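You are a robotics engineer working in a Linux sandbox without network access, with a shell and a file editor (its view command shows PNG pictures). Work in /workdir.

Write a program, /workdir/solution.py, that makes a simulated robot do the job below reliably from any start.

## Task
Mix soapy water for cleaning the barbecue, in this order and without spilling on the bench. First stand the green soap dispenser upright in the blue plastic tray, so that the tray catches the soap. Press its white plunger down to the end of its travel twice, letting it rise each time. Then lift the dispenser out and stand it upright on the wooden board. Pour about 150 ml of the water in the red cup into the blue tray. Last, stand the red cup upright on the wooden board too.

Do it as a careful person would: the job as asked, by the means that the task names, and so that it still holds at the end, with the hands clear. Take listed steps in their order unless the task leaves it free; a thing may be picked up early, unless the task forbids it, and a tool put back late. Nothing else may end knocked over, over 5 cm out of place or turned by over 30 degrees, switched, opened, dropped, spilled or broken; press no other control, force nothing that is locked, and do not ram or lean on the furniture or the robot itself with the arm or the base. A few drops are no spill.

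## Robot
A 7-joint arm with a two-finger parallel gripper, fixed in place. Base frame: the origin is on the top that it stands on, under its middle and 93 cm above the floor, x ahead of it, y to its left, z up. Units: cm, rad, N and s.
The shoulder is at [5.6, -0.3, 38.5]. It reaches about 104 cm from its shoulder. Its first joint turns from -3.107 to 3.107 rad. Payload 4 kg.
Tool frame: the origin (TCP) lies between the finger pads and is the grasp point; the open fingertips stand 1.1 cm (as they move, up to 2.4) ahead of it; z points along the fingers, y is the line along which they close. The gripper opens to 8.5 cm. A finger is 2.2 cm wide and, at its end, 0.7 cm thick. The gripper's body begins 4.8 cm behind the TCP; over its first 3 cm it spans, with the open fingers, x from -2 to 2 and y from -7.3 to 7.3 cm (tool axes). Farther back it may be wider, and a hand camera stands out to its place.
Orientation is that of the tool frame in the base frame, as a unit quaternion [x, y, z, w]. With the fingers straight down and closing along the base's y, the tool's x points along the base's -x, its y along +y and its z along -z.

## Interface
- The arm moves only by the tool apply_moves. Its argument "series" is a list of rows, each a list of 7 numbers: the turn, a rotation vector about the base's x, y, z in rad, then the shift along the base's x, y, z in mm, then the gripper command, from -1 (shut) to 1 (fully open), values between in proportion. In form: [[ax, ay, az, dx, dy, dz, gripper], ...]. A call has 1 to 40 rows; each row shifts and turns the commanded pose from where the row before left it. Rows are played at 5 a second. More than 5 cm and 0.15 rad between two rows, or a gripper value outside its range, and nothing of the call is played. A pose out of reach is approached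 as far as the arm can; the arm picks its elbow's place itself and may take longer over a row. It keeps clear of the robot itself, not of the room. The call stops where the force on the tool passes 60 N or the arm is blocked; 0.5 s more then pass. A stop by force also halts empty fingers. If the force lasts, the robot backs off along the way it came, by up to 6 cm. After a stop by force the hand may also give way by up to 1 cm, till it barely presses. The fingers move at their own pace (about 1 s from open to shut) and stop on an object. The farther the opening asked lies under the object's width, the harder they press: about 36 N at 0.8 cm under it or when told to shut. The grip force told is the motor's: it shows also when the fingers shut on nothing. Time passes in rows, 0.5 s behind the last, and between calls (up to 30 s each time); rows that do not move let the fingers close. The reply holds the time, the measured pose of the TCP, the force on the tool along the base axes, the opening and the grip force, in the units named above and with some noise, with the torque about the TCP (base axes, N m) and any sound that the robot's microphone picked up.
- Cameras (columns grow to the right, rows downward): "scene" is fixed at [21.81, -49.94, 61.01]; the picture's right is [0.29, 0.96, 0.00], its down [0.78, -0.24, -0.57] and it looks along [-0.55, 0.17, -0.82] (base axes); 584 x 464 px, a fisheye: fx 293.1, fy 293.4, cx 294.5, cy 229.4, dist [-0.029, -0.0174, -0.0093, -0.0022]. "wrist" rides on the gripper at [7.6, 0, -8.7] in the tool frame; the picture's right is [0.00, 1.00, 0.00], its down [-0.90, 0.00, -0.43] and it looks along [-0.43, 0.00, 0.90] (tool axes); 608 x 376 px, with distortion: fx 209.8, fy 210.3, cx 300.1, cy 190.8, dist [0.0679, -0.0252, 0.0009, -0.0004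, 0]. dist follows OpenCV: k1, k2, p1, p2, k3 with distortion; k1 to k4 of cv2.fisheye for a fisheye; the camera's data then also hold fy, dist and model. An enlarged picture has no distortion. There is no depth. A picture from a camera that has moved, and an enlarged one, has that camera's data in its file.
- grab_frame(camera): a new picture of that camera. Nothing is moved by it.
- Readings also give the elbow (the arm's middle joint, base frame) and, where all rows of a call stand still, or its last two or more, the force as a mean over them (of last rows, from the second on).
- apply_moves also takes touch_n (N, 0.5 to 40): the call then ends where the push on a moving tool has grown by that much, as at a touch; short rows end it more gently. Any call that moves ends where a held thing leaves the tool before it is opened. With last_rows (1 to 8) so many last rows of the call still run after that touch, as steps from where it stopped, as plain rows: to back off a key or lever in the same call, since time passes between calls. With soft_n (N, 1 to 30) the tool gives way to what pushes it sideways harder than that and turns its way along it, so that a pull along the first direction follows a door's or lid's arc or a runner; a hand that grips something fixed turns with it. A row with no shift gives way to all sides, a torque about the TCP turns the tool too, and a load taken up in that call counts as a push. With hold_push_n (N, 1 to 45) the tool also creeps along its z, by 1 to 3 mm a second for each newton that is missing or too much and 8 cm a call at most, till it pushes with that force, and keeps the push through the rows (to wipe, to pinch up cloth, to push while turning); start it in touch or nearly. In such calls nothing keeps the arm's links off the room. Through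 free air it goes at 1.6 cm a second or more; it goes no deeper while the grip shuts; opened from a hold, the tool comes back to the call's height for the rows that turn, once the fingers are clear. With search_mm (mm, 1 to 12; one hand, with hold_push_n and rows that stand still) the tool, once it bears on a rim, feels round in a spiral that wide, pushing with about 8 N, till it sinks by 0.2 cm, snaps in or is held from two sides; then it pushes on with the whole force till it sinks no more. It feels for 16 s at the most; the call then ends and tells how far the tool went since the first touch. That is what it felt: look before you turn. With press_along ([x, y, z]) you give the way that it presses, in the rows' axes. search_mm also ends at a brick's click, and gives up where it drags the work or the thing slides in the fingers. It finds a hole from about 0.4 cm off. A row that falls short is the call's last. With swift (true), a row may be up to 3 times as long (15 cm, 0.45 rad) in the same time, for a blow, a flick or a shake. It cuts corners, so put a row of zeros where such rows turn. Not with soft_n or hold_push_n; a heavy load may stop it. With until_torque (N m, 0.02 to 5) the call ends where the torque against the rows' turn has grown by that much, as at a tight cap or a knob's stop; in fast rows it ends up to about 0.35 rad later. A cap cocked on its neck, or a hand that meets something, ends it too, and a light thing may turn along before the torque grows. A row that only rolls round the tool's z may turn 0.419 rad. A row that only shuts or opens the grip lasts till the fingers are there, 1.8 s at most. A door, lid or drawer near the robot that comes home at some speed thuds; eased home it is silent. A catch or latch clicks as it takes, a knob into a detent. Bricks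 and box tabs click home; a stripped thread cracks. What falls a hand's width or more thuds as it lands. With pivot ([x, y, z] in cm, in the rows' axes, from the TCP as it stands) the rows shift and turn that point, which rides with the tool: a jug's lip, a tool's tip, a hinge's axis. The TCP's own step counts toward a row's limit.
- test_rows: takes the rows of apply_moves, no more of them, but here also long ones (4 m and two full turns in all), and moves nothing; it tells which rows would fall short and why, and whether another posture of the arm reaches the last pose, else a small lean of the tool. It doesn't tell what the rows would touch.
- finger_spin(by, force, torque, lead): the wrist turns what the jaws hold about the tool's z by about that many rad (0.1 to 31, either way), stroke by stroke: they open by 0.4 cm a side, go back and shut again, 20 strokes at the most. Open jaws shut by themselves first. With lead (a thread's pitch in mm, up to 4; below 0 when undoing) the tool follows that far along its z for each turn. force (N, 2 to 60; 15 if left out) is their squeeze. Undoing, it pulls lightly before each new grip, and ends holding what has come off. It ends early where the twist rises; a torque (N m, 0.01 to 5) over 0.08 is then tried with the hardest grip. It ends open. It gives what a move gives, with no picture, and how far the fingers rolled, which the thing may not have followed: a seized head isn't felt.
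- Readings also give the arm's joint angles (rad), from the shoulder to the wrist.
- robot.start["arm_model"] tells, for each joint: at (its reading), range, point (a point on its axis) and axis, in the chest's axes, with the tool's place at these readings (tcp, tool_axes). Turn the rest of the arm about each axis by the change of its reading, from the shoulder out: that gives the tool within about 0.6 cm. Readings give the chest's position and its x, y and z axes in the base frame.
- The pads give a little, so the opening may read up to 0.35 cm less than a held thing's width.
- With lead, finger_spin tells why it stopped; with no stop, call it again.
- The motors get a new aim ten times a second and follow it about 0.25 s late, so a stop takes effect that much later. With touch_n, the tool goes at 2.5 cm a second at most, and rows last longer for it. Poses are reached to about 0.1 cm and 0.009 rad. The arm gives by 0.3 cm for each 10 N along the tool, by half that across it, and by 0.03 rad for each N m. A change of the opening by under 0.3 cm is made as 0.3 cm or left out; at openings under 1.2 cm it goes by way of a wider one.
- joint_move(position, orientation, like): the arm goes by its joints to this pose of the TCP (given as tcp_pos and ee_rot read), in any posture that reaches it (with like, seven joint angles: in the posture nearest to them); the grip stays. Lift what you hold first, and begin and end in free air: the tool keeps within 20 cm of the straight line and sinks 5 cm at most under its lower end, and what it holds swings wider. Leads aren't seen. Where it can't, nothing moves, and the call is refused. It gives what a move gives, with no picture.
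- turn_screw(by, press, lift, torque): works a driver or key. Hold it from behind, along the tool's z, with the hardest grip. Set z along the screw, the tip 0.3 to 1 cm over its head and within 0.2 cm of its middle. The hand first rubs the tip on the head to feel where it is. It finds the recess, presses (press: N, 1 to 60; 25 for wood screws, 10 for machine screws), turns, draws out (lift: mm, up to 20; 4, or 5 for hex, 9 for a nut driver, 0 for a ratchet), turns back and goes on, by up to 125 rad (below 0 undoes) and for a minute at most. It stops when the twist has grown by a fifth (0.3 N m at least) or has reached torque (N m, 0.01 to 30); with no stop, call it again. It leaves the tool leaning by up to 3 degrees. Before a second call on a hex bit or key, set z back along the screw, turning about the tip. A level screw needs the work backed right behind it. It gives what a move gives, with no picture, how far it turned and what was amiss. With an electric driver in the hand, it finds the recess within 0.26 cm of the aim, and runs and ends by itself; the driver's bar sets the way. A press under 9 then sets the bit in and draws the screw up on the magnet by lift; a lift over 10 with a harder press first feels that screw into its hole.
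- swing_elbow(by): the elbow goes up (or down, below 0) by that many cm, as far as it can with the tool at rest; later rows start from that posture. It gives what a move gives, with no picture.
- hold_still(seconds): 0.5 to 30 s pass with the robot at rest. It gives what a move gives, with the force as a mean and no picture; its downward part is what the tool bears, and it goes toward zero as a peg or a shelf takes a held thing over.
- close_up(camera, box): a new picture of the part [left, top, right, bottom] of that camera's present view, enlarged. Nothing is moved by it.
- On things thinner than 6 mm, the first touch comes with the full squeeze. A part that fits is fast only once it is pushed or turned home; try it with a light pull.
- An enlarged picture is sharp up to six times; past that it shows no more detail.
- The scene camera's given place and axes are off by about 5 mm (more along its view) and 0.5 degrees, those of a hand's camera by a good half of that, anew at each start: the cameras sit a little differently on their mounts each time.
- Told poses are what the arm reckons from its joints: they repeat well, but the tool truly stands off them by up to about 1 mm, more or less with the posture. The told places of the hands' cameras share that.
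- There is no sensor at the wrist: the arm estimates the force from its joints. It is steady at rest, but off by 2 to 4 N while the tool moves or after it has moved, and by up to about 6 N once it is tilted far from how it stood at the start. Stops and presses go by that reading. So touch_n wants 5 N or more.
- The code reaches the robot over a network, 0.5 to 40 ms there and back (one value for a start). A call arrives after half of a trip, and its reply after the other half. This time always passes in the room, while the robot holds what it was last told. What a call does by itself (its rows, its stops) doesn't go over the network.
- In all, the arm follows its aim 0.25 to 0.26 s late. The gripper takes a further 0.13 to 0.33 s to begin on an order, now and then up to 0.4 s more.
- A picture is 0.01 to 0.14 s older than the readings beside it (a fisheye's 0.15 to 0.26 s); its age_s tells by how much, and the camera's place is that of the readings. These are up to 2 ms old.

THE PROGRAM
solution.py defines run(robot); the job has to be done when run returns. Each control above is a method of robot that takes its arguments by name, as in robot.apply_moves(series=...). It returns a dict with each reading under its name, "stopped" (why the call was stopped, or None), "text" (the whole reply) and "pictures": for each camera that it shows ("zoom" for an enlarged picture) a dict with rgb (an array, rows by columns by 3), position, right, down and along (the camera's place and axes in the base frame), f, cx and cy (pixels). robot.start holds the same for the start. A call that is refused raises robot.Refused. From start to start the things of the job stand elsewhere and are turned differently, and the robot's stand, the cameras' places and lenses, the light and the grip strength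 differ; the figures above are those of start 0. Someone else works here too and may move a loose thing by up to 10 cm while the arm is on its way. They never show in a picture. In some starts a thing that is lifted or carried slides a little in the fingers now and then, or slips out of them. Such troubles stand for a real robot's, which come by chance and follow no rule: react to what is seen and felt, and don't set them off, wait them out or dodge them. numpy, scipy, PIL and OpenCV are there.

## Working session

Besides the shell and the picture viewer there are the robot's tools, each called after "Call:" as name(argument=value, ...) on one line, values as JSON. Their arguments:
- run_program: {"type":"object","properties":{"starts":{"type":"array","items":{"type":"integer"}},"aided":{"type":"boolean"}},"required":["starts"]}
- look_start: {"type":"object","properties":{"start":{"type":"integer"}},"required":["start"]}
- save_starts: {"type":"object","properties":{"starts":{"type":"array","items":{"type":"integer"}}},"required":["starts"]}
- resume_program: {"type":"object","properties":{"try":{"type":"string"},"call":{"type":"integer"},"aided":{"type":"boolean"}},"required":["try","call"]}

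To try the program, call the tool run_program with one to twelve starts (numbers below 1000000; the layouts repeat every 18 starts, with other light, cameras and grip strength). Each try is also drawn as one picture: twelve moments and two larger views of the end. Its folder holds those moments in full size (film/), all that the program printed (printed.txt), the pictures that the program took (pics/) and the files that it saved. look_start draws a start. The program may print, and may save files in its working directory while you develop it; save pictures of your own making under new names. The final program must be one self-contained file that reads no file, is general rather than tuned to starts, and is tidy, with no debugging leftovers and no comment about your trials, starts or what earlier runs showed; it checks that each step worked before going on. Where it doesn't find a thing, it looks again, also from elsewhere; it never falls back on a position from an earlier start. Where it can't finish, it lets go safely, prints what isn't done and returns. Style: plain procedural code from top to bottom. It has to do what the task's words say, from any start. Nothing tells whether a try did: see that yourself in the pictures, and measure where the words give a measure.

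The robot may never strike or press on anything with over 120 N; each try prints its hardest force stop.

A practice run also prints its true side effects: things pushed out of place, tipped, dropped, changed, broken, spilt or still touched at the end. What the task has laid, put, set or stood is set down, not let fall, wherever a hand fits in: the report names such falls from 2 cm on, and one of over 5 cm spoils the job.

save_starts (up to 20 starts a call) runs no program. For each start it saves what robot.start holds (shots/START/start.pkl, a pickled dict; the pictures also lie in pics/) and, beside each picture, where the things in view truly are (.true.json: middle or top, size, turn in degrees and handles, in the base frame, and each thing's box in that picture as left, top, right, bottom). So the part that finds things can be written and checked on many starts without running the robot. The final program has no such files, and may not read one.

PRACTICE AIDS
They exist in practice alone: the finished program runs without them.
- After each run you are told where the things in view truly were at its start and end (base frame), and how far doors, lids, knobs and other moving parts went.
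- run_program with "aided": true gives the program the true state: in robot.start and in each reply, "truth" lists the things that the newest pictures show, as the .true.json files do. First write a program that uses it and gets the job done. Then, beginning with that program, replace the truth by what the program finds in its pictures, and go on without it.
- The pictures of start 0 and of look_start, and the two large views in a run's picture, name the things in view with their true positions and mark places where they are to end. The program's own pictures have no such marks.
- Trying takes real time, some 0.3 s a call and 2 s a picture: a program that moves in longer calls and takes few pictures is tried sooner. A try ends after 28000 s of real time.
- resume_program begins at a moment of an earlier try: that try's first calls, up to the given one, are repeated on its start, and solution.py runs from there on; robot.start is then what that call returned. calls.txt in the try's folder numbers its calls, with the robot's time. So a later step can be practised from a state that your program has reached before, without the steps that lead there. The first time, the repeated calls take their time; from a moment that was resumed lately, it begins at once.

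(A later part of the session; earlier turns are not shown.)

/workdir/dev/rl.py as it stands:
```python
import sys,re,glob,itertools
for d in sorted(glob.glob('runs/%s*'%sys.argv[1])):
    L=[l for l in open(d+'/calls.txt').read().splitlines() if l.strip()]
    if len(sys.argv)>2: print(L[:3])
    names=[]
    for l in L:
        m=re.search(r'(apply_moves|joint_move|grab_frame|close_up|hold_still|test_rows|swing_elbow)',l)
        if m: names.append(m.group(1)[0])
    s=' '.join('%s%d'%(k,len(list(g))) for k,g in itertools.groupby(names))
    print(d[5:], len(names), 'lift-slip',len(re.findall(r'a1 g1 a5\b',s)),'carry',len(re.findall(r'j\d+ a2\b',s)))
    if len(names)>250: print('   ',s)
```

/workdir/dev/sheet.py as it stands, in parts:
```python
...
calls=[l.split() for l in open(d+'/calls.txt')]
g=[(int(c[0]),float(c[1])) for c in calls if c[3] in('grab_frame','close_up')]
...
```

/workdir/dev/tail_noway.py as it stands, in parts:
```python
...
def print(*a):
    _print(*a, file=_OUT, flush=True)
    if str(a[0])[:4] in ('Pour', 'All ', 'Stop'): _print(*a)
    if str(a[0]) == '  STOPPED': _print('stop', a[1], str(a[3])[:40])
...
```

View /workdir/dev/sheet.png

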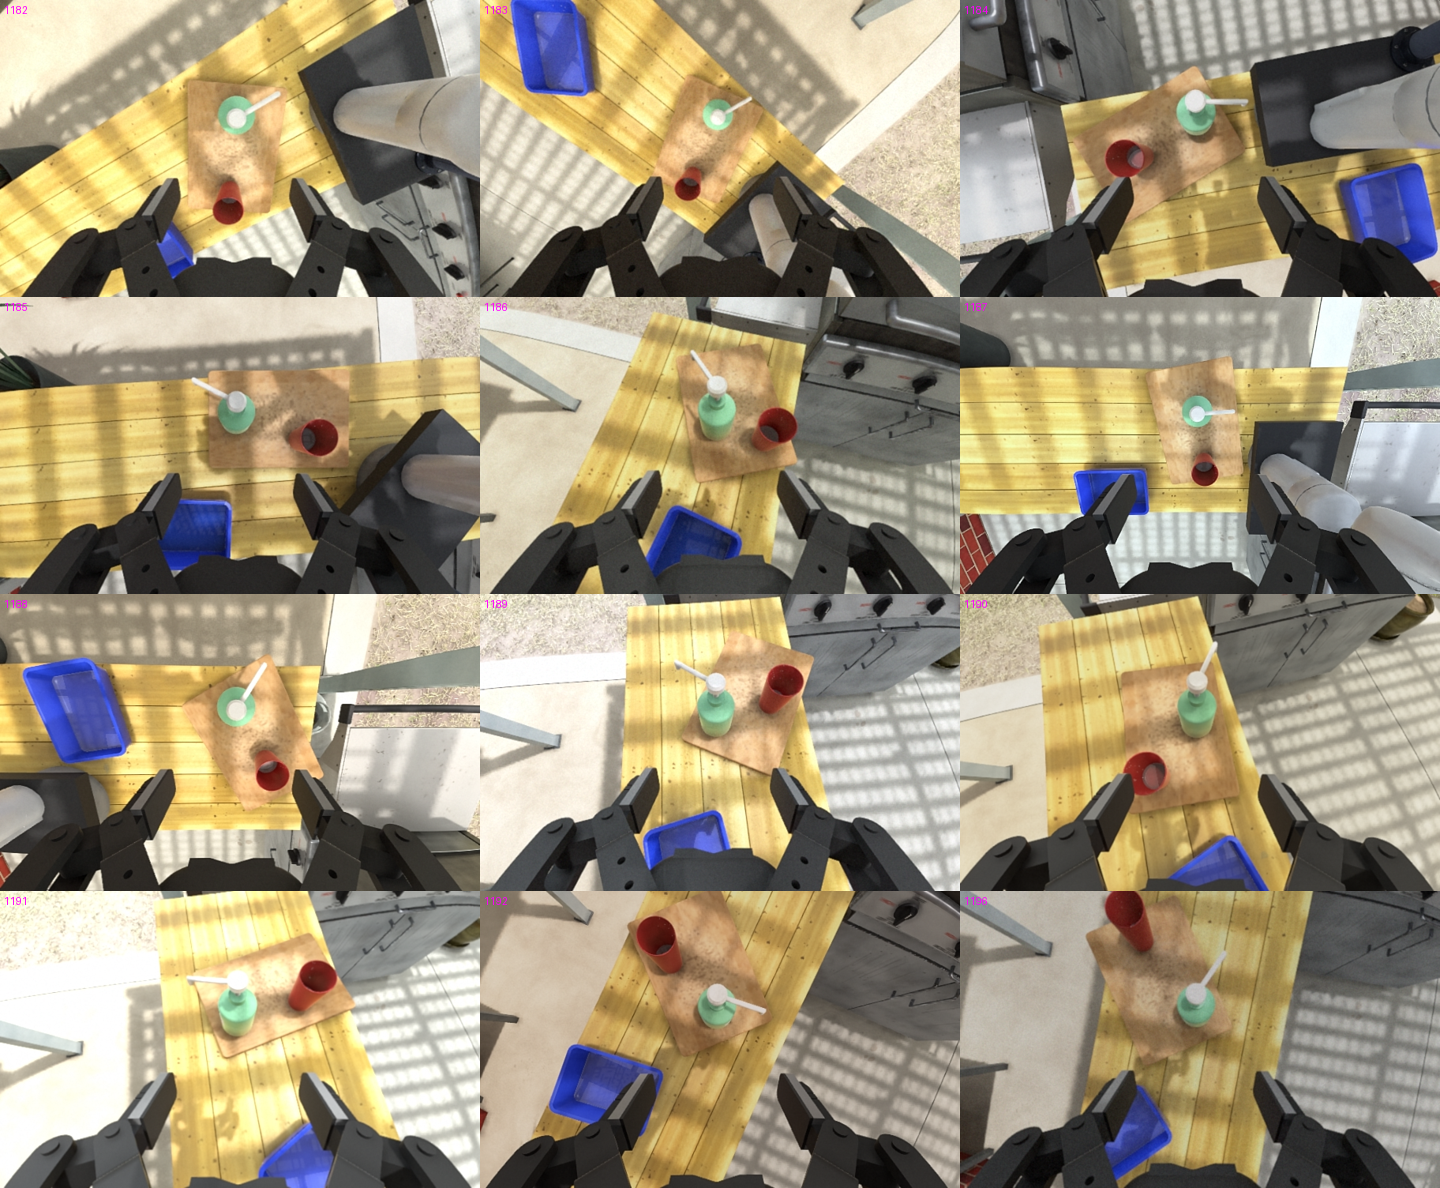

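View /workdir/runs/070_start1196/film.png

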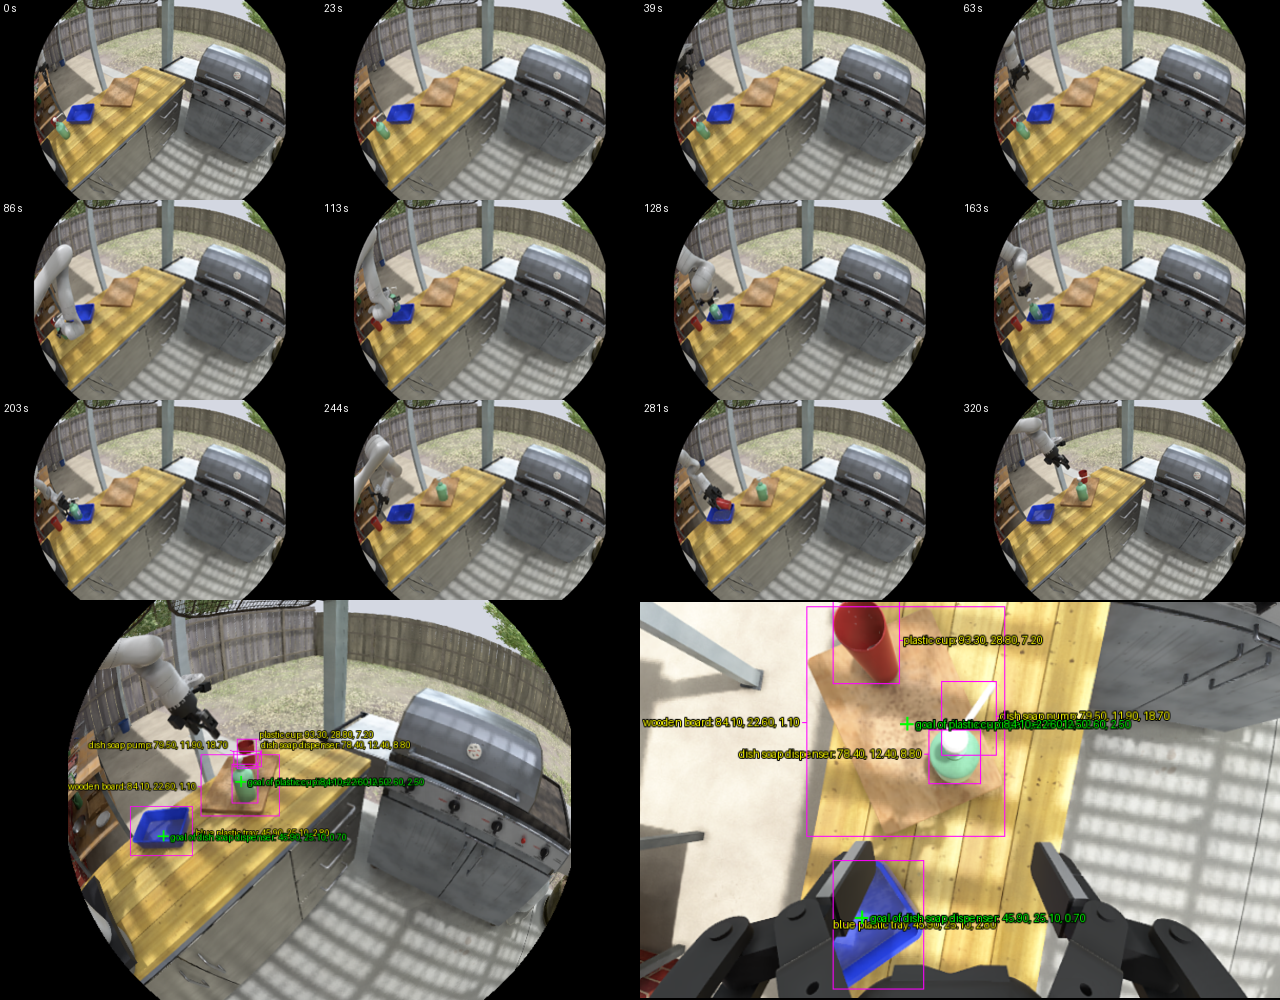

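Call:
run_program(starts=[1193,1194,1195,1197,1198,1199,1200,1201,1202,1203,1204,1205])

```text
start 1193: the program ran to its end; ended at 287 s after 181 calls; force stops 0; side effects: none; picture: runs/071_start1193/film.png
truly, at the start (base frame, cm): dish soap dispenser middle [46.4, 30.5, 6.6], turned -164.0 degrees; blue plastic tray middle [25.5, 46.9, 2.8], turned 128.0 degrees; dish soap pump middle [46.0, 31.7, 16.5], slid to -0.0 (shut 0.0, open 1.3); wooden board middle [54.4, 69.1, 1.1], turned 94.0 degrees; plastic cup middle [4.9, 45.9, 5.0], turned 33.0 degrees
truly, at the end (base frame, cm): dish soap dispenser middle [55.1, 58.8, 8.8], turned 122.0 degrees; blue plastic tray middle [25.5, 46.9, 2.8], turned 128.0 degrees; dish soap pump middle [56.2, 59.5, 18.7], slid to -0.0 (shut 0.0, open 1.3); wooden board middle [54.4, 69.1, 1.1], turned 94.0 degrees; plastic cup middle [48.6, 74.6, 7.2], turned -102.0 degrees
truly, parts that move: dish soap pump slides from 0 (shut) to 13 (open) mm: -0 at the start, -0 to 13 on the way, -0 at the end
Poured about 152 of 202 ml.
All steps are done.

start 1194: the program ran to its end; ended at 300 s after 185 calls; force stops 0; side effects: none; picture: runs/071_start1194/film.png
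truly, at the start (base frame, cm): dish soap dispenser middle [5.7, -24.3, 6.6], turned -68.0 degrees; blue plastic tray middle [8.9, -42.6, 2.8], turned 11.0 degrees; dish soap pump middle [4.6, -24.8, 16.5], slid to -0.0 (shut 0.0, open 1.3); wooden board middle [11.0, -84.4, 1.1], turned -150.0 degrees; plastic cup middle [33.7, 1.1, 5.0], turned -74.0 degrees
truly, at the end (base frame, cm): dish soap dispenser middle [20.3, -79.7, 8.8], turned -14.0 degrees; blue plastic tray middle [8.9, -42.6, 2.8], turned 11.0 degrees; dish soap pump middle [20.0, -80.9, 18.7], slid to -0.0 (shut 0.0, open 1.3); wooden board middle [11.0, -84.4, 1.1], turned -150.0 degrees; plastic cup middle [1.4, -90.3, 7.2], turned 115.0 degrees
truly, parts that move: dish soap pump slides from 0 (shut) to 13 (open) mm: -0 at the start, -0 to 13 on the way, -0 at the end; left grill knob turns from 0 (shut) to 180 (open) degrees: 0 at the start, 0 to 0 on the way, 0 at the end
Poured about 156 of 198 ml.
All steps are done.

start 1195: the program ran to its end; ended at 387 s after 250 calls; force stops 0; side effects: none; picture: runs/071_start1195/film.png
truly, at the start (base frame, cm): dish soap dispenser middle [1.9, 49.2, 6.6], turned 119.0 degrees; blue plastic tray middle [28.1, 13.7, 2.8], turned 132.0 degrees; dish soap pump middle [3.0, 49.8, 16.5], slid to -0.0 (shut 0.0, open 1.3); wooden board middle [17.3, -35.9, 1.1], turned 167.0 degrees; plastic cup middle [21.1, 44.0, 5.0], turned -91.0 degrees; washing-up liquid middle [28.5, 65.0, 11.3], turned 0.0 degrees
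truly, at the end (base frame, cm): dish soap dispenser middle [6.2, -33.7, 8.8], turned -98.0 degrees; blue plastic tray middle [26.2, 15.9, 2.8], turned 133.0 degrees; dish soap pump middle [4.9, -33.5, 18.7], slid to -0.0 (shut 0.0, open 1.3); wooden board middle [17.3, -35.9, 1.1], turned 167.0 degrees; plastic cup middle [23.0, -37.1, 7.2], turned 121.0 degrees
truly, parts that move: dish soap pump slides from 0 (shut) to 13 (open) mm: -0 at the start, -0 to 13 on the way, -0 at the end
Poured about 159 of 208 ml.
All steps are done.

start 1197: the program ran to its end; ended at 331 s after 210 calls; force stops 0; side effects: none; picture: runs/071_start1197/film.png
truly, at the start (base frame, cm): dish soap dispenser middle [0.6, 33.3, 6.6], turned 52.0 degrees; blue plastic tray middle [28.0, 19.1, 2.8], turned -100.0 degrees; dish soap pump middle [1.6, 32.5, 16.5], slid to -0.0 (shut 0.0, open 1.3); wooden board middle [21.2, -37.8, 1.1], turned 70.0 degrees; plastic cup middle [14.9, 49.5, 5.0], turned 111.0 degrees
truly, at the end (base frame, cm): dish soap dispenser middle [17.6, -48.2, 8.8], turned -95.0 degrees; blue plastic tray middle [28.0, 19.1, 2.8], turned -100.0 degrees; dish soap pump middle [16.3, -48.1, 18.7], slid to -0.0 (shut 0.0, open 1.3); wooden board middle [21.2, -37.8, 1.1], turned 70.0 degrees; plastic cup middle [23.0, -32.7, 7.2], turned -90.0 degrees
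truly, parts that move: dish soap pump slides from 0 (shut) to 13 (open) mm: -0 at the start, -0 to 13 on the way, -0 at the end
Poured about 153 of 198 ml.
All steps are done.

start 1198: the program ran to its end; ended at 286 s after 178 calls; force stops 0; side effects: none; picture: runs/071_start1198/film.png
truly, at the start (base frame, cm): dish soap dispenser middle [47.9, 0.1, 6.6], turned 166.0 degrees; blue plastic tray middle [49.1, 24.6, 2.8], turned 89.0 degrees; dish soap pump middle [48.2, 1.3, 16.5], slid to -0.0 (shut 0.0, open 1.3); wooden board middle [82.8, 11.6, 1.1], turned 140.0 degrees; plastic cup middle [32.8, 29.9, 5.0], turned -69.0 degrees
truly, at the end (base frame, cm): dish soap dispenser middle [75.0, 18.7, 8.8], turned 127.0 degrees; blue plastic tray middle [49.1, 24.6, 2.8], turned 89.0 degrees; dish soap pump middle [76.0, 19.5, 18.7], slid to -0.0 (shut 0.0, open 1.3); wooden board middle [82.8, 11.6, 1.1], turned 140.0 degrees; plastic cup middle [83.9, 4.1, 7.2], turned -149.0 degrees
truly, parts that move: dish soap pump slides from 0 (shut) to 13 (open) mm: -0 at the start, -0 to 13 on the way, -0 at the end
Poured about 154 of 201 ml.
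All steps are done.

start 1199: the program ran to its end; ended at 361 s after 221 calls; force stops 0; side effects: none; picture: runs/071_start1199/film.png
truly, at the start (base frame, cm): dish soap dispenser middle [23.1, -19.7, 6.6], turned 83.0 degrees; blue plastic tray middle [52.3, -19.0, 2.8], turned 167.0 degrees; dish soap pump middle [24.3, -19.9, 16.5], slid to -0.0 (shut 0.0, open 1.3); wooden board middle [73.5, -58.2, 1.1], turned -108.0 degrees; plastic cup middle [37.2, 6.4, 5.0], turned 88.0 degrees
truly, at the end (base frame, cm): dish soap dispenser middle [67.1, -62.4, 8.8], turned 7.0 degrees; blue plastic tray middle [52.3, -19.0, 2.8], turned 167.0 degrees; dish soap pump middle [67.2, -63.7, 18.7], slid to -0.0 (shut 0.0, open 1.3); wooden board middle [73.5, -58.2, 1.1], turned -108.0 degrees; plastic cup middle [77.3, -47.9, 7.2], turned -12.0 degrees
truly, parts that move: dish soap pump slides from 0 (shut) to 13 (open) mm: -0 at the start, -0 to 13 on the way, -0 at the end; top bench drawer slides from 0 (shut) to 330 (open) mm: 0 at the start, 0 to 0 on the way, 0 at the end
Poured about 154 of 201 ml.
All steps are done.

start 1200: the program ran to its end; ended at 324 s after 203 calls; force stops 0; side effects: none; picture: runs/071_start1200/film.png
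truly, at the start (base frame, cm): dish soap dispenser middle [98.8, 14.6, 6.6], turned 11.0 degrees; blue plastic tray middle [68.8, 10.6, 2.8], turned -91.0 degrees; dish soap pump middle [99.0, 13.4, 16.5], slid to -0.0 (shut 0.0, open 1.3); wooden board middle [34.0, -3.0, 1.1], turned 56.0 degrees; plastic cup middle [104.2, -9.8, 5.0], turned -20.0 degrees
truly, at the end (base frame, cm): dish soap dispenser middle [27.8, -11.9, 8.8], turned -83.0 degrees; blue plastic tray middle [68.9, 10.6, 2.8], turned -92.0 degrees; dish soap pump middle [26.5, -12.0, 18.7], slid to -0.0 (shut 0.0, open 1.3); wooden board middle [34.0, -3.0, 1.1], turned 56.0 degrees; plastic cup middle [37.0, 1.6, 7.2], turned -71.0 degrees
truly, parts that move: dish soap pump slides from 0 (shut) to 13 (open) mm: -0 at the start, -0 to 13 on the way, -0 at the end; top bench drawer slides from 0 (shut) to 330 (open) mm: 0 at the start, 0 to 0 on the way, 0 at the end
Poured about 151 of 201 ml.
All steps are done.

start 1201: the program ran to its end; ended at 358 s after 224 calls; force stops 0; side effects: none; picture: runs/071_start1201/film.png
truly, at the start (base frame, cm): dish soap dispenser middle [95.8, 15.3, 6.6], turned 31.0 degrees; blue plastic tray middle [76.9, 3.9, 2.8], turned 127.0 degrees; dish soap pump middle [96.4, 14.2, 16.5], slid to -0.0 (shut 0.0, open 1.3); wooden board middle [31.0, -1.1, 1.1], turned 108.0 degrees; plastic cup middle [99.4, -7.2, 5.0], turned 27.0 degrees
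truly, at the end (base frame, cm): dish soap dispenser middle [33.9, -12.0, 8.8], turned -20.0 degrees; blue plastic tray middle [77.0, 3.9, 2.8], turned 127.0 degrees; dish soap pump middle [33.5, -13.1, 18.7], slid to -0.0 (shut 0.0, open 1.3); wooden board middle [31.0, -1.1, 1.1], turned 108.0 degrees; plastic cup middle [29.6, 4.1, 7.2], turned -104.0 degrees
truly, parts that move: dish soap pump slides from 0 (shut) to 13 (open) mm: -0 at the start, -0 to 13 on the way, -0 at the end; top bench drawer slides from 0 (shut) to 330 (open) mm: 0 at the start, 0 to 0 on the way, 0 at the end
Poured about 152 of 207 ml.
All steps are done.

start 1202: the program ran to its end; ended at 372 s after 236 calls; force stops 0; side effects: none; picture: runs/071_start1202/film.png
truly, at the start (base frame, cm): dish soap dispenser middle [20.2, 34.2, 6.6], turned -167.0 degrees; blue plastic tray middle [28.9, 13.7, 2.8], turned -175.0 degrees; dish soap pump middle [19.9, 35.4, 16.5], slid to -0.0 (shut 0.0, open 1.3); wooden board middle [3.2, -36.3, 1.1], turned 111.0 degrees; plastic cup middle [18.5, 45.7, 5.0], turned 62.0 degrees
truly, at the end (base frame, cm): dish soap dispenser middle [-0.6, -26.0, 8.8], turned -38.0 degrees; blue plastic tray middle [28.9, 13.7, 2.8], turned -175.0 degrees; dish soap pump middle [-1.3, -27.0, 18.7], slid to -0.0 (shut 0.0, open 1.3); wooden board middle [3.2, -36.3, 1.1], turned 111.0 degrees; plastic cup middle [4.9, -41.4, 7.2], turned -129.0 degrees
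truly, parts that move: dish soap pump slides from 0 (shut) to 13 (open) mm: -0 at the start, -0 to 13 on the way, -0 at the end
Poured about 149 of 201 ml.
All steps are done.

start 1203: the program ran to its end; ended at 456 s after 279 calls; force stops 0; side effects: none; picture: runs/071_start1203/film.png
truly, at the start (base frame, cm): dish soap dispenser middle [58.3, 44.4, 6.6], turned 2.0 degrees; blue plastic tray middle [35.0, 43.9, 2.8], turned -141.0 degrees; dish soap pump middle [58.4, 43.1, 16.5], slid to -0.0 (shut 0.0, open 1.3); wooden board middle [35.5, 7.9, 1.1], turned -139.0 degrees; plastic cup middle [63.5, 55.7, 5.0], turned 73.0 degrees
truly, at the end (base frame, cm): dish soap dispenser middle [31.3, 4.2, 8.8], turned -117.0 degrees; blue plastic tray middle [35.0, 44.0, 2.8], turned -141.0 degrees; dish soap pump middle [30.2, 4.8, 18.7], slid to -0.0 (shut 0.0, open 1.3); wooden board middle [35.5, 7.9, 1.1], turned -139.0 degrees; plastic cup middle [44.3, 14.7, 7.2], turned 97.0 degrees
truly, parts that move: dish soap pump slides from 0 (shut) to 13 (open) mm: -0 at the start, -0 to 13 on the way, -0 at the end
Poured about 156 of 200 ml.
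All steps are done.

start 1204: the program ran to its end; ended at 332 s after 218 calls; force stops 0; side effects: none; picture: runs/071_start1204/film.png
truly, at the start (base frame, cm): dish soap dispenser middle [46.2, -18.0, 6.6], turned -17.0 degrees; blue plastic tray middle [49.9, -41.8, 2.8], turned 126.0 degrees; dish soap pump middle [45.8, -19.2, 16.5], slid to -0.0 (shut 0.0, open 1.3); wooden board middle [76.9, -69.3, 1.1], turned 161.0 degrees; plastic cup middle [25.7, -21.3, 5.0], turned -45.0 degrees; washing-up liquid middle [23.3, 12.0, 11.3], turned 45.0 degrees
truly, at the end (base frame, cm): dish soap dispenser middle [73.1, -62.7, 8.8], turned 88.0 degrees; blue plastic tray middle [49.9, -41.8, 2.8], turned 126.0 degrees; dish soap pump middle [74.4, -62.7, 18.7], slid to -0.0 (shut 0.0, open 1.3); wooden board middle [76.9, -69.3, 1.1], turned 161.0 degrees; plastic cup middle [64.3, -70.5, 7.2], turned 79.0 degrees
truly, parts that move: dish soap pump slides from 0 (shut) to 13 (open) mm: -0 at the start, -0 to 13 on the way, -0 at the end
Poured about 152 of 198 ml.
All steps are done.

start 1205: the program ran to its end; ended at 372 s after 231 calls; force stops 0; side effects: none; picture: runs/071_start1205/film.png
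truly, at the start (base frame, cm): dish soap dispenser middle [90.1, 2.2, 6.6], turned 119.0 degrees; blue plastic tray middle [55.3, 10.4, 2.8], turned -179.0 degrees; dish soap pump middle [91.2, 2.8, 16.5], slid to -0.0 (shut 0.0, open 1.3); wooden board middle [27.8, -10.5, 1.1], turned -80.0 degrees; plastic cup middle [95.5, -13.7, 5.0], turned 130.0 degrees
truly, at the end (base frame, cm): dish soap dispenser middle [28.8, -16.1, 8.8], turned -81.0 degrees; blue plastic tray middle [55.3, 10.4, 2.8], turned -179.0 degrees; dish soap pump middle [27.6, -16.3, 18.7], slid to -0.0 (shut 0.0, open 1.3); wooden board middle [27.8, -10.5, 1.1], turned -80.0 degrees; plastic cup middle [26.0, 0.3, 7.2], turned -91.0 degrees
truly, parts that move: dish soap pump slides from 0 (shut) to 13 (open) mm: -0 at the start, -0 to 13 on the way, -0 at the end
Poured about 153 of 204 ml.
All steps are done.
```

Call:
run_program(starts=[20001,31337,45678,52014,67890,78123,89456,123456,234567,345679,765432,987655])

```text
start 20001: the program ran to its end; ended at 328 s after 223 calls; force stops 0; side effects: none; picture: runs/072_start20001/film.png
truly, at the start (base frame, cm): dish soap dispenser middle [32.7, 12.1, 6.6], turned 105.0 degrees; blue plastic tray middle [58.2, 8.8, 2.8], turned -153.0 degrees; dish soap pump middle [33.9, 12.4, 16.5], slid to -0.0 (shut 0.0, open 1.3); wooden board middle [102.3, 8.3, 1.1], turned -78.0 degrees; plastic cup middle [15.0, 31.7, 5.0], turned -56.0 degrees
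truly, at the end (base frame, cm): dish soap dispenser middle [95.2, 18.3, 8.8], turned 164.0 degrees; blue plastic tray middle [58.2, 8.8, 2.8], turned -153.0 degrees; dish soap pump middle [95.6, 19.5, 18.7], slid to -0.0 (shut 0.0, open 1.3); wooden board middle [102.3, 8.3, 1.1], turned -78.0 degrees; plastic cup middle [98.0, 2.1, 7.2], turned 118.0 degrees
truly, parts that move: dish soap pump slides from 0 (shut) to 13 (open) mm: -0 at the start, -0 to 13 on the way, -0 at the end
Poured about 158 of 198 ml.
All steps are done.

start 31337: the program ran to its end; ended at 368 s after 233 calls; force stops 0; side effects: none; picture: runs/072_start31337/film.png
truly, at the start (base frame, cm): dish soap dispenser middle [90.1, 2.2, 6.6], turned 119.0 degrees; blue plastic tray middle [55.3, 10.4, 2.8], turned -179.0 degrees; dish soap pump middle [91.2, 2.8, 16.5], slid to -0.0 (shut 0.0, open 1.3); wooden board middle [27.8, -10.5, 1.1], turned -80.0 degrees; plastic cup middle [95.5, -13.7, 5.0], turned 130.0 degrees
truly, at the end (base frame, cm): dish soap dispenser middle [25.9, 0.4, 8.8], turned 138.0 degrees; blue plastic tray middle [55.3, 10.4, 2.8], turned -179.0 degrees; dish soap pump middle [26.7, 1.3, 18.7], slid to -0.0 (shut 0.0, open 1.3); wooden board middle [27.8, -10.5, 1.1], turned -80.0 degrees; plastic cup middle [28.6, -16.1, 7.2], turned 13.0 degrees
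truly, parts that move: dish soap pump slides from 0 (shut) to 13 (open) mm: -0 at the start, -0 to 13 on the way, -0 at the end
Poured about 138 of 204 ml.
All steps are done.

start 45678: the program ran to its end; ended at 319 s after 206 calls; force stops 0; side effects: none; picture: runs/072_start45678/film.png
truly, at the start (base frame, cm): dish soap dispenser middle [98.8, 14.6, 6.6], turned 11.0 degrees; blue plastic tray middle [68.8, 10.6, 2.8], turned -91.0 degrees; dish soap pump middle [99.0, 13.4, 16.5], slid to -0.0 (shut 0.0, open 1.3); wooden board middle [34.0, -3.0, 1.1], turned 56.0 degrees; plastic cup middle [104.2, -9.8, 5.0], turned -20.0 degrees
truly, at the end (base frame, cm): dish soap dispenser middle [27.7, -12.2, 8.8], turned -61.0 degrees; blue plastic tray middle [68.8, 10.6, 2.8], turned -92.0 degrees; dish soap pump middle [26.6, -12.8, 18.7], slid to -0.0 (shut 0.0, open 1.3); wooden board middle [34.0, -3.0, 1.1], turned 56.0 degrees; plastic cup middle [40.1, 5.7, 7.2], turned 99.0 degrees
truly, parts that move: dish soap pump slides from 0 (shut) to 13 (open) mm: -0 at the start, -0 to 13 on the way, -0 at the end
Poured about 163 of 201 ml.
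All steps are done.

start 52014: the program ran to its end; ended at 325 s after 208 calls; force stops 0; side effects: none; picture: runs/072_start52014/film.png
truly, at the start (base frame, cm): dish soap dispenser middle [98.8, 14.6, 6.6], turned 11.0 degrees; blue plastic tray middle [68.8, 10.6, 2.8], turned -91.0 degrees; dish soap pump middle [99.0, 13.4, 16.5], slid to -0.0 (shut 0.0, open 1.3); wooden board middle [34.0, -3.0, 1.1], turned 56.0 degrees; plastic cup middle [104.2, -9.8, 5.0], turned -20.0 degrees
truly, at the end (base frame, cm): dish soap dispenser middle [27.6, -12.2, 8.8], turned -62.0 degrees; blue plastic tray middle [68.9, 10.6, 2.8], turned -92.0 degrees; dish soap pump middle [26.6, -12.8, 18.7], slid to -0.0 (shut 0.0, open 1.3); wooden board middle [34.0, -3.0, 1.1], turned 56.0 degrees; plastic cup middle [40.0, 5.9, 7.2], turned 89.0 degrees
truly, parts that move: dish soap pump slides from 0 (shut) to 13 (open) mm: -0 at the start, -0 to 13 on the way, -0 at the end
Poured about 157 of 201 ml.
All steps are done.

start 67890: the program ran to its end; ended at 377 s after 245 calls; force stops 0; side effects: none; picture: runs/072_start67890/film.png
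truly, at the start (base frame, cm): dish soap dispenser middle [98.8, 14.6, 6.6], turned 11.0 degrees; blue plastic tray middle [68.8, 10.6, 2.8], turned -91.0 degrees; dish soap pump middle [99.0, 13.4, 16.5], slid to -0.0 (shut 0.0, open 1.3); wooden board middle [34.0, -3.0, 1.1], turned 56.0 degrees; plastic cup middle [104.2, -9.8, 5.0], turned -20.0 degrees
truly, at the end (base frame, cm): dish soap dispenser middle [32.1, -15.4, 8.8], turned -68.0 degrees; blue plastic tray middle [68.8, 10.6, 2.8], turned -92.0 degrees; dish soap pump middle [30.9, -15.8, 18.7], slid to -0.0 (shut 0.0, open 1.3); wooden board middle [34.0, -3.0, 1.1], turned 56.0 degrees; plastic cup middle [37.4, 1.6, 7.2], turned -79.0 degrees
truly, parts that move: dish soap pump slides from 0 (shut) to 13 (open) mm: -0 at the start, -0 to 13 on the way, -0 at the end
Poured about 161 of 204 ml.
All steps are done.

start 78123: the program ran to its end; ended at 343 s after 223 calls; force stops 0; side effects: none; picture: runs/072_start78123/film.png
truly, at the start (base frame, cm): dish soap dispenser middle [32.7, 12.1, 6.6], turned 105.0 degrees; blue plastic tray middle [58.2, 8.8, 2.8], turned -153.0 degrees; dish soap pump middle [33.9, 12.4, 16.5], slid to -0.0 (shut 0.0, open 1.3); wooden board middle [102.3, 8.3, 1.1], turned -78.0 degrees; plastic cup middle [15.0, 31.7, 5.0], turned -56.0 degrees
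truly, at the end (base frame, cm): dish soap dispenser middle [94.0, 17.5, 8.8], turned 143.0 degrees; blue plastic tray middle [58.2, 8.8, 2.8], turned -153.0 degrees; dish soap pump middle [94.7, 18.5, 18.7], slid to -0.0 (shut 0.0, open 1.3); wooden board middle [102.3, 8.3, 1.1], turned -78.0 degrees; plastic cup middle [98.5, 2.1, 7.2], turned 124.0 degrees
truly, parts that move: dish soap pump slides from 0 (shut) to 13 (open) mm: -0 at the start, -0 to 13 on the way, -0 at the end
Poured about 153 of 197 ml.
All steps are done.

start 89456: the program ran to its end; ended at 326 s after 208 calls; force stops 0; side effects: none; picture: runs/072_start89456/film.png
truly, at the start (base frame, cm): dish soap dispenser middle [20.2, 34.2, 6.6], turned -167.0 degrees; blue plastic tray middle [28.9, 13.7, 2.8], turned -175.0 degrees; dish soap pump middle [19.9, 35.4, 16.5], slid to -0.0 (shut 0.0, open 1.3); wooden board middle [3.2, -36.3, 1.1], turned 111.0 degrees; plastic cup middle [18.5, 45.7, 5.0], turned 62.0 degrees
truly, at the end (base frame, cm): dish soap dispenser middle [-0.7, -25.8, 8.8], turned 172.0 degrees; blue plastic tray middle [28.9, 13.7, 2.8], turned -175.0 degrees; dish soap pump middle [-0.5, -24.6, 18.7], slid to -0.0 (shut 0.0, open 1.3); wooden board middle [3.2, -36.3, 1.1], turned 111.0 degrees; plastic cup middle [5.0, -41.6, 7.2], turned -123.0 degrees
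truly, parts that move: dish soap pump slides from 0 (shut) to 13 (open) mm: -0 at the start, -0 to 13 on the way, -0 at the end
Poured about 154 of 196 ml.
All steps are done.

start 123456: the program ran to its end; ended at 325 s after 210 calls; force stops 0; side effects: none; picture: runs/072_start123456/film.png
truly, at the start (base frame, cm): dish soap dispenser middle [98.8, 14.6, 6.6], turned 11.0 degrees; blue plastic tray middle [68.8, 10.6, 2.8], turned -91.0 degrees; dish soap pump middle [99.0, 13.4, 16.5], slid to -0.0 (shut 0.0, open 1.3); wooden board middle [34.0, -3.0, 1.1], turned 56.0 degrees; plastic cup middle [104.2, -9.8, 5.0], turned -20.0 degrees
truly, at the end (base frame, cm): dish soap dispenser middle [27.9, -11.9, 8.8], turned -59.0 degrees; blue plastic tray middle [68.9, 10.6, 2.8], turned -92.0 degrees; dish soap pump middle [26.8, -12.6, 18.7], slid to -0.0 (shut 0.0, open 1.3); wooden board middle [34.0, -3.0, 1.1], turned 56.0 degrees; plastic cup middle [40.2, 6.0, 7.2], turned 88.0 degrees
truly, parts that move: dish soap pump slides from 0 (shut) to 13 (open) mm: -0 at the start, -0 to 13 on the way, -0 at the end
Poured about 154 of 204 ml.
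All steps are done.

start 234567: the program ran to its end; ended at 387 s after 251 calls; force stops 0; side effects: none; picture: runs/072_start234567/film.png
truly, at the start (base frame, cm): dish soap dispenser middle [0.6, 33.3, 6.6], turned 52.0 degrees; blue plastic tray middle [28.0, 19.1, 2.8], turned -100.0 degrees; dish soap pump middle [1.6, 32.5, 16.5], slid to -0.0 (shut 0.0, open 1.3); wooden board middle [21.2, -37.8, 1.1], turned 70.0 degrees; plastic cup middle [14.9, 49.5, 5.0], turned 111.0 degrees
truly, at the end (base frame, cm): dish soap dispenser middle [25.0, -26.8, 8.8], turned -42.0 degrees; blue plastic tray middle [28.0, 19.1, 2.8], turned -100.0 degrees; dish soap pump middle [24.1, -27.7, 18.7], slid to -0.0 (shut 0.0, open 1.3); wooden board middle [21.2, -37.8, 1.1], turned 70.0 degrees; plastic cup middle [24.4, -45.6, 7.2], turned -28.0 degrees
truly, parts that move: dish soap pump slides from 0 (shut) to 13 (open) mm: -0 at the start, -0 to 13 on the way, -0 at the end; top bench drawer slides from 0 (shut) to 330 (open) mm: 0 at the start, 0 to 0 on the way, 0 at the end
Poured about 153 of 198 ml.
All steps are done.

start 345679: the program ran to its end; ended at 371 s after 236 calls; force stops 0; side effects: none; picture: runs/072_start345679/film.png
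truly, at the start (base frame, cm): dish soap dispenser middle [1.9, 49.2, 6.6], turned 119.0 degrees; blue plastic tray middle [28.1, 13.7, 2.8], turned 132.0 degrees; dish soap pump middle [3.0, 49.8, 16.5], slid to -0.0 (shut 0.0, open 1.3); wooden board middle [17.3, -35.9, 1.1], turned 167.0 degrees; plastic cup middle [21.1, 44.0, 5.0], turned -91.0 degrees
truly, at the end (base frame, cm): dish soap dispenser middle [11.7, -34.9, 8.8], turned -31.0 degrees; blue plastic tray middle [28.1, 13.7, 2.8], turned 132.0 degrees; dish soap pump middle [11.1, -36.0, 18.7], slid to -0.0 (shut 0.0, open 1.3); wooden board middle [17.3, -35.9, 1.1], turned 167.0 degrees; plastic cup middle [28.0, -38.4, 7.2], turned -41.0 degrees
truly, parts that move: dish soap pump slides from 0 (shut) to 13 (open) mm: -0 at the start, -0 to 13 on the way, -0 at the end
Poured about 153 of 205 ml.
All steps are done.

start 765432: the program ran to its end; ended at 379 s after 248 calls; force stops 0; side effects: none; picture: runs/072_start765432/film.png
truly, at the start (base frame, cm): dish soap dispenser middle [5.4, 32.6, 6.6], turned -31.0 degrees; blue plastic tray middle [25.7, -12.6, 2.8], turned -171.0 degrees; dish soap pump middle [4.8, 31.5, 16.5], slid to -0.0 (shut 0.0, open 1.3); wooden board middle [18.2, -54.5, 1.1], turned -151.0 degrees; plastic cup middle [16.7, 28.0, 5.0], turned 10.0 degrees
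truly, at the end (base frame, cm): dish soap dispenser middle [27.6, -49.0, 8.8], turned -169.0 degrees; blue plastic tray middle [25.7, -12.6, 2.8], turned -171.0 degrees; dish soap pump middle [27.4, -47.8, 18.7], slid to -0.0 (shut 0.0, open 1.3); wooden board middle [18.2, -54.5, 1.1], turned -151.0 degrees; plastic cup middle [12.9, -57.0, 7.2], turned -138.0 degrees
truly, parts that move: dish soap pump slides from 0 (shut) to 13 (open) mm: -0 at the start, -0 to 13 on the way, -0 at the end; top bench drawer slides from 0 (shut) to 330 (open) mm: 0 at the start, 0 to 0 on the way, 0 at the end; left grill knob turns from 0 (shut) to 180 (open) degrees: 0 at the start, 0 to 0 on the way, 0 at the end
Poured about 145 of 200 ml.
All steps are done.

start 987655: the program ran to its end; ended at 321 s after 198 calls; force stops 0; side effects: none; picture: runs/072_start987655/film.png
truly, at the start (base frame, cm): dish soap dispenser middle [95.8, 15.3, 6.6], turned 31.0 degrees; blue plastic tray middle [76.9, 3.9, 2.8], turned 127.0 degrees; dish soap pump middle [96.4, 14.2, 16.5], slid to -0.0 (shut 0.0, open 1.3); wooden board middle [31.0, -1.1, 1.1], turned 108.0 degrees; plastic cup middle [99.4, -7.2, 5.0], turned 27.0 degrees
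truly, at the end (base frame, cm): dish soap dispenser middle [34.5, -11.5, 8.8], turned -25.0 degrees; blue plastic tray middle [77.0, 3.9, 2.8], turned 127.0 degrees; dish soap pump middle [34.0, -12.6, 18.7], slid to -0.0 (shut 0.0, open 1.3); wooden board middle [31.0, -1.1, 1.1], turned 108.0 degrees; plastic cup middle [27.5, 9.7, 7.2], turned -173.0 degrees
truly, parts that move: dish soap pump slides from 0 (shut) to 13 (open) mm: -0 at the start, -0 to 13 on the way, -0 at the end
Poured about 157 of 197 ml.
All steps are done.
```

```bash
cd /workdir && python dev/rl.py 07 | grep -v "^    " | awk '$4>0||$6>0'; python dev/rl.py 071_start1195 | tail -1; python - <<'EOF'
import re,itertools
for d in ['runs/071_start1195']:
    L=[l.split() for l in open(d+'/calls.txt').read().splitlines() if l.strip()]
    print(' '.join('%s%d@%.0f'%(k,len(g),float(g[-1][1])) for k,g in ((k,list(g)) for k,g in itertools.groupby(L,lambda l:l[3][0]))))
EOF
cat dev/sheet.py; cat dev/slipsheet.py
```

```text
070_start1183 273 lift-slip 1 carry 1
070_start1187 273 lift-slip 1 carry 0
071_start1201 224 lift-slip 1 carry 0
071_start1203 279 lift-slip 0 carry 1
071_start1195 250 lift-slip 0 carry 0
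j4@7 g1@7 j1@9 g1@9 j3@15 g1@15 j4@22 g1@22 j4@30 g1@30 j8@49 g1@49 h1@50 g1@50 j8@66 g1@66 h1@67 g1@67 a2@69 j2@74 g1@74 j6@85 g1@85 j4@92 g1@92 j1@98 g1@98 j9@115 g1@115 a1@117 g1@117 a3@124 g2@125 j9@143 g2@143 a4@150 g1@150 a2@154 j2@158 g1@158 h1@159 g1@159 j1@161 g1@161 a2@166 h1@167 a5@177 h1@179 a1@180 h1@181 a5@190 h1@193 a2@197 j1@199 g1@199 j2@203 g1@203 a1@206 g1@206 a3@214 g3@215 j7@230 g1@230 j2@238 g2@238 j6@248 g2@249 a5@257 j4@265 g1@265 j10@282 g1@282 j3@289 g1@289 a1@291 g1@291 a3@299 g3@300 j1@301 g1@301 j2@305 g2@305 j7@316 g1@316 h1@318 g1@318 c1@318 a2@328 h1@331 a1@335 h1@337 g1@337 c1@338 g2@339 j8@352 g2@353 j6@362 g2@362 a5@371 j5@381 g1@381 h1@382 g1@382 j3@387 g1@387
import os,cv2,json,sys,numpy as np
run,a,b=sys.argv[1],float(sys.argv[2]),float(sys.argv[3])
d=f'/workdir/runs/{run}'
calls=[l.split() for l in open(d+'/calls.txt')]
g=[(int(c[0]),float(c[1])) for c in calls if c[3] in('grab_frame','close_up')]
fs=sorted(f for f in os.listdir(d+'/pics') if f.endswith('.png') and not f.startswith('000'))
ims=[]
for (n,t),f in zip(g,fs):
    if a<=t<=b:
        im=cv2.resize(cv2.imread(d+'/pics/'+f),(400,260)); cv2.putText(im,f'{n} {t:.0f}s {f[:3]}',(4,18),0,0.6,(0,0,255),2); ims.append(im)
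ims=ims[:20]
while len(ims)%4: ims.append(0*ims[0])
cv2.imwrite('/workdir/dev/sheet.png',np.vstack([np.hstack(ims[i:i+4]) for i in range(0,len(ims),4)]))
import os,cv2,sys,json,numpy as np
ims=[]
for run in sys.argv[1:]:
    d=f'/workdir/runs/{run}'; calls=[l.split() for l in open(d+'/calls.txt')]
    k=''.join(c[3][0] for c in calls); g=[i for i,c in enumerate(calls) if c[3] in('grab_frame','close_up')]
    fs=sorted(f for f in os.listdir(d+'/pics') if f.endswith('.png') and not f.startswith('000'))
    for i in range(len(k)):
        if k[i:i+4]=='jaag' or k[i:i+6]=='jaaaag':
            n=i+k[i:].index('g'); f=fs[g.index(n)]; im=cv2.resize(cv2.imread(d+'/pics/'+f),(400,250))
            p=json.load(open(d+'/pics/'+f.replace('png','json')))['position']; m=len(k[:i+1])-len(k[:i+1].rstrip('j'))
            cv2.putText(im,f'{run[-4:]} call {i+1} j{m} {np.round(p).astype(int)}',(4,18),0,0.55,(0,0,255),2); ims.append(im)
while len(ims)%3: ims.append(0*ims[0])
cv2.imwrite('/workdir/dev/sheet.png',np.vstack([np.hstack(ims[i:i+3]) for i in range(0,len(ims),3)]))
```

View /workdir/runs/071_start1195/film.png

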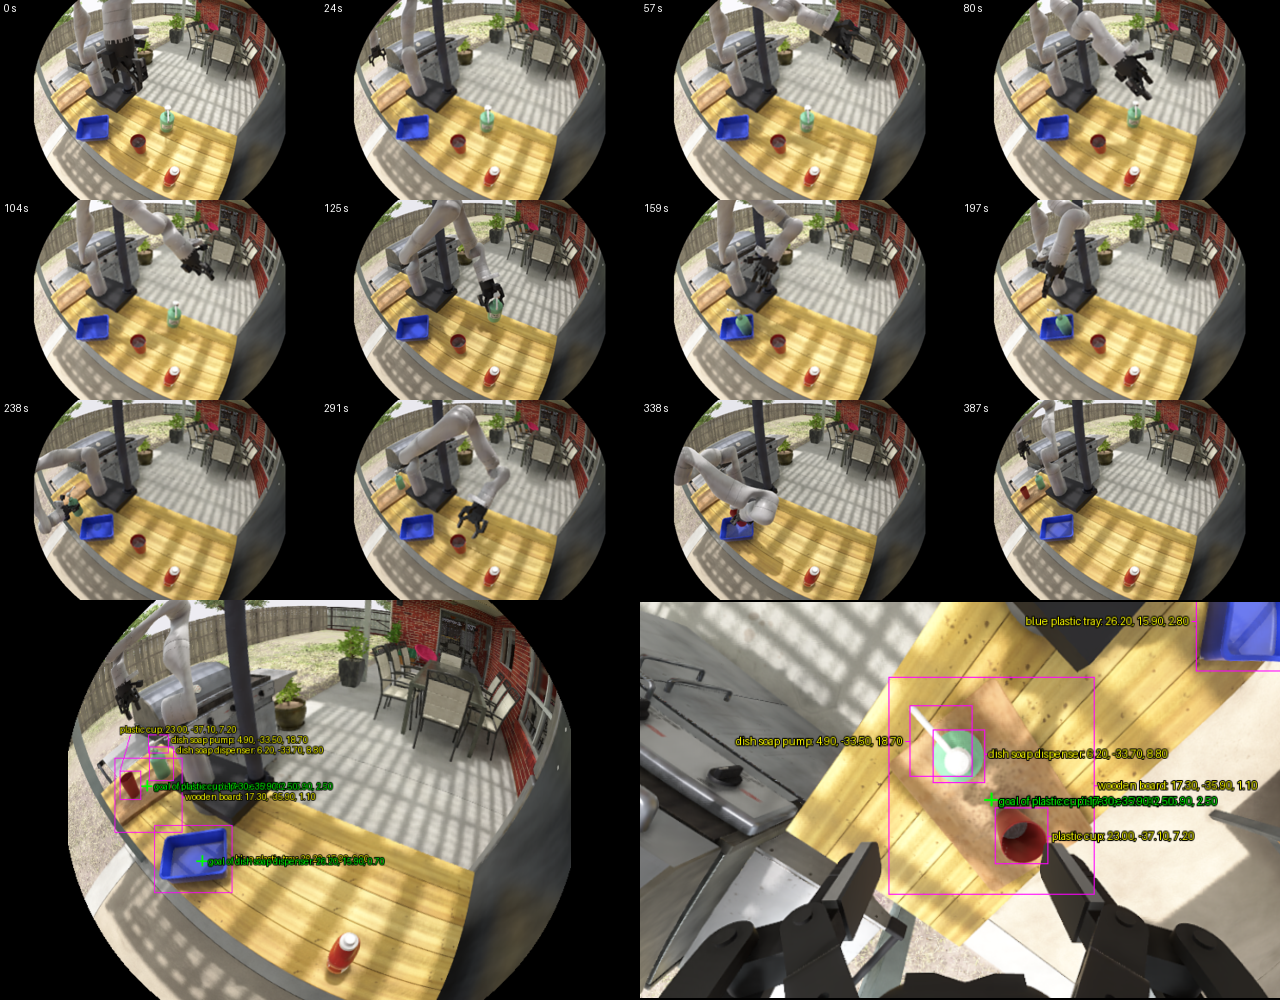

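```bash
cd /workdir && python dev/sheet.py 071_start1195 198 240; sed -n '/^1[2-4][0-9] /p' runs/071_start1195/calls.txt | awk '$2>198 && $2<231' | tr '\n' ';'
```

```text
124 198.9 s joint_move;125 199.0 s grab_frame;126 201.9 s joint_move;127 203.0 s joint_move;128 203.1 s grab_frame;129 205.9 s apply_moves;130 205.9 s grab_frame;131 209.8 s apply_moves;132 211.5 s apply_moves;133 213.8 s apply_moves;134 213.8 s grab_frame;135 213.9 s grab_frame;136 214.6 s grab_frame;137 221.9 s joint_move;138 223.1 s joint_move;139 224.4 s joint_move;140 225.8 s joint_move;141 227.2 s joint_move;142 228.7 s joint_move;143 230.0 s joint_move;144 230.1 s grab_frame;
```

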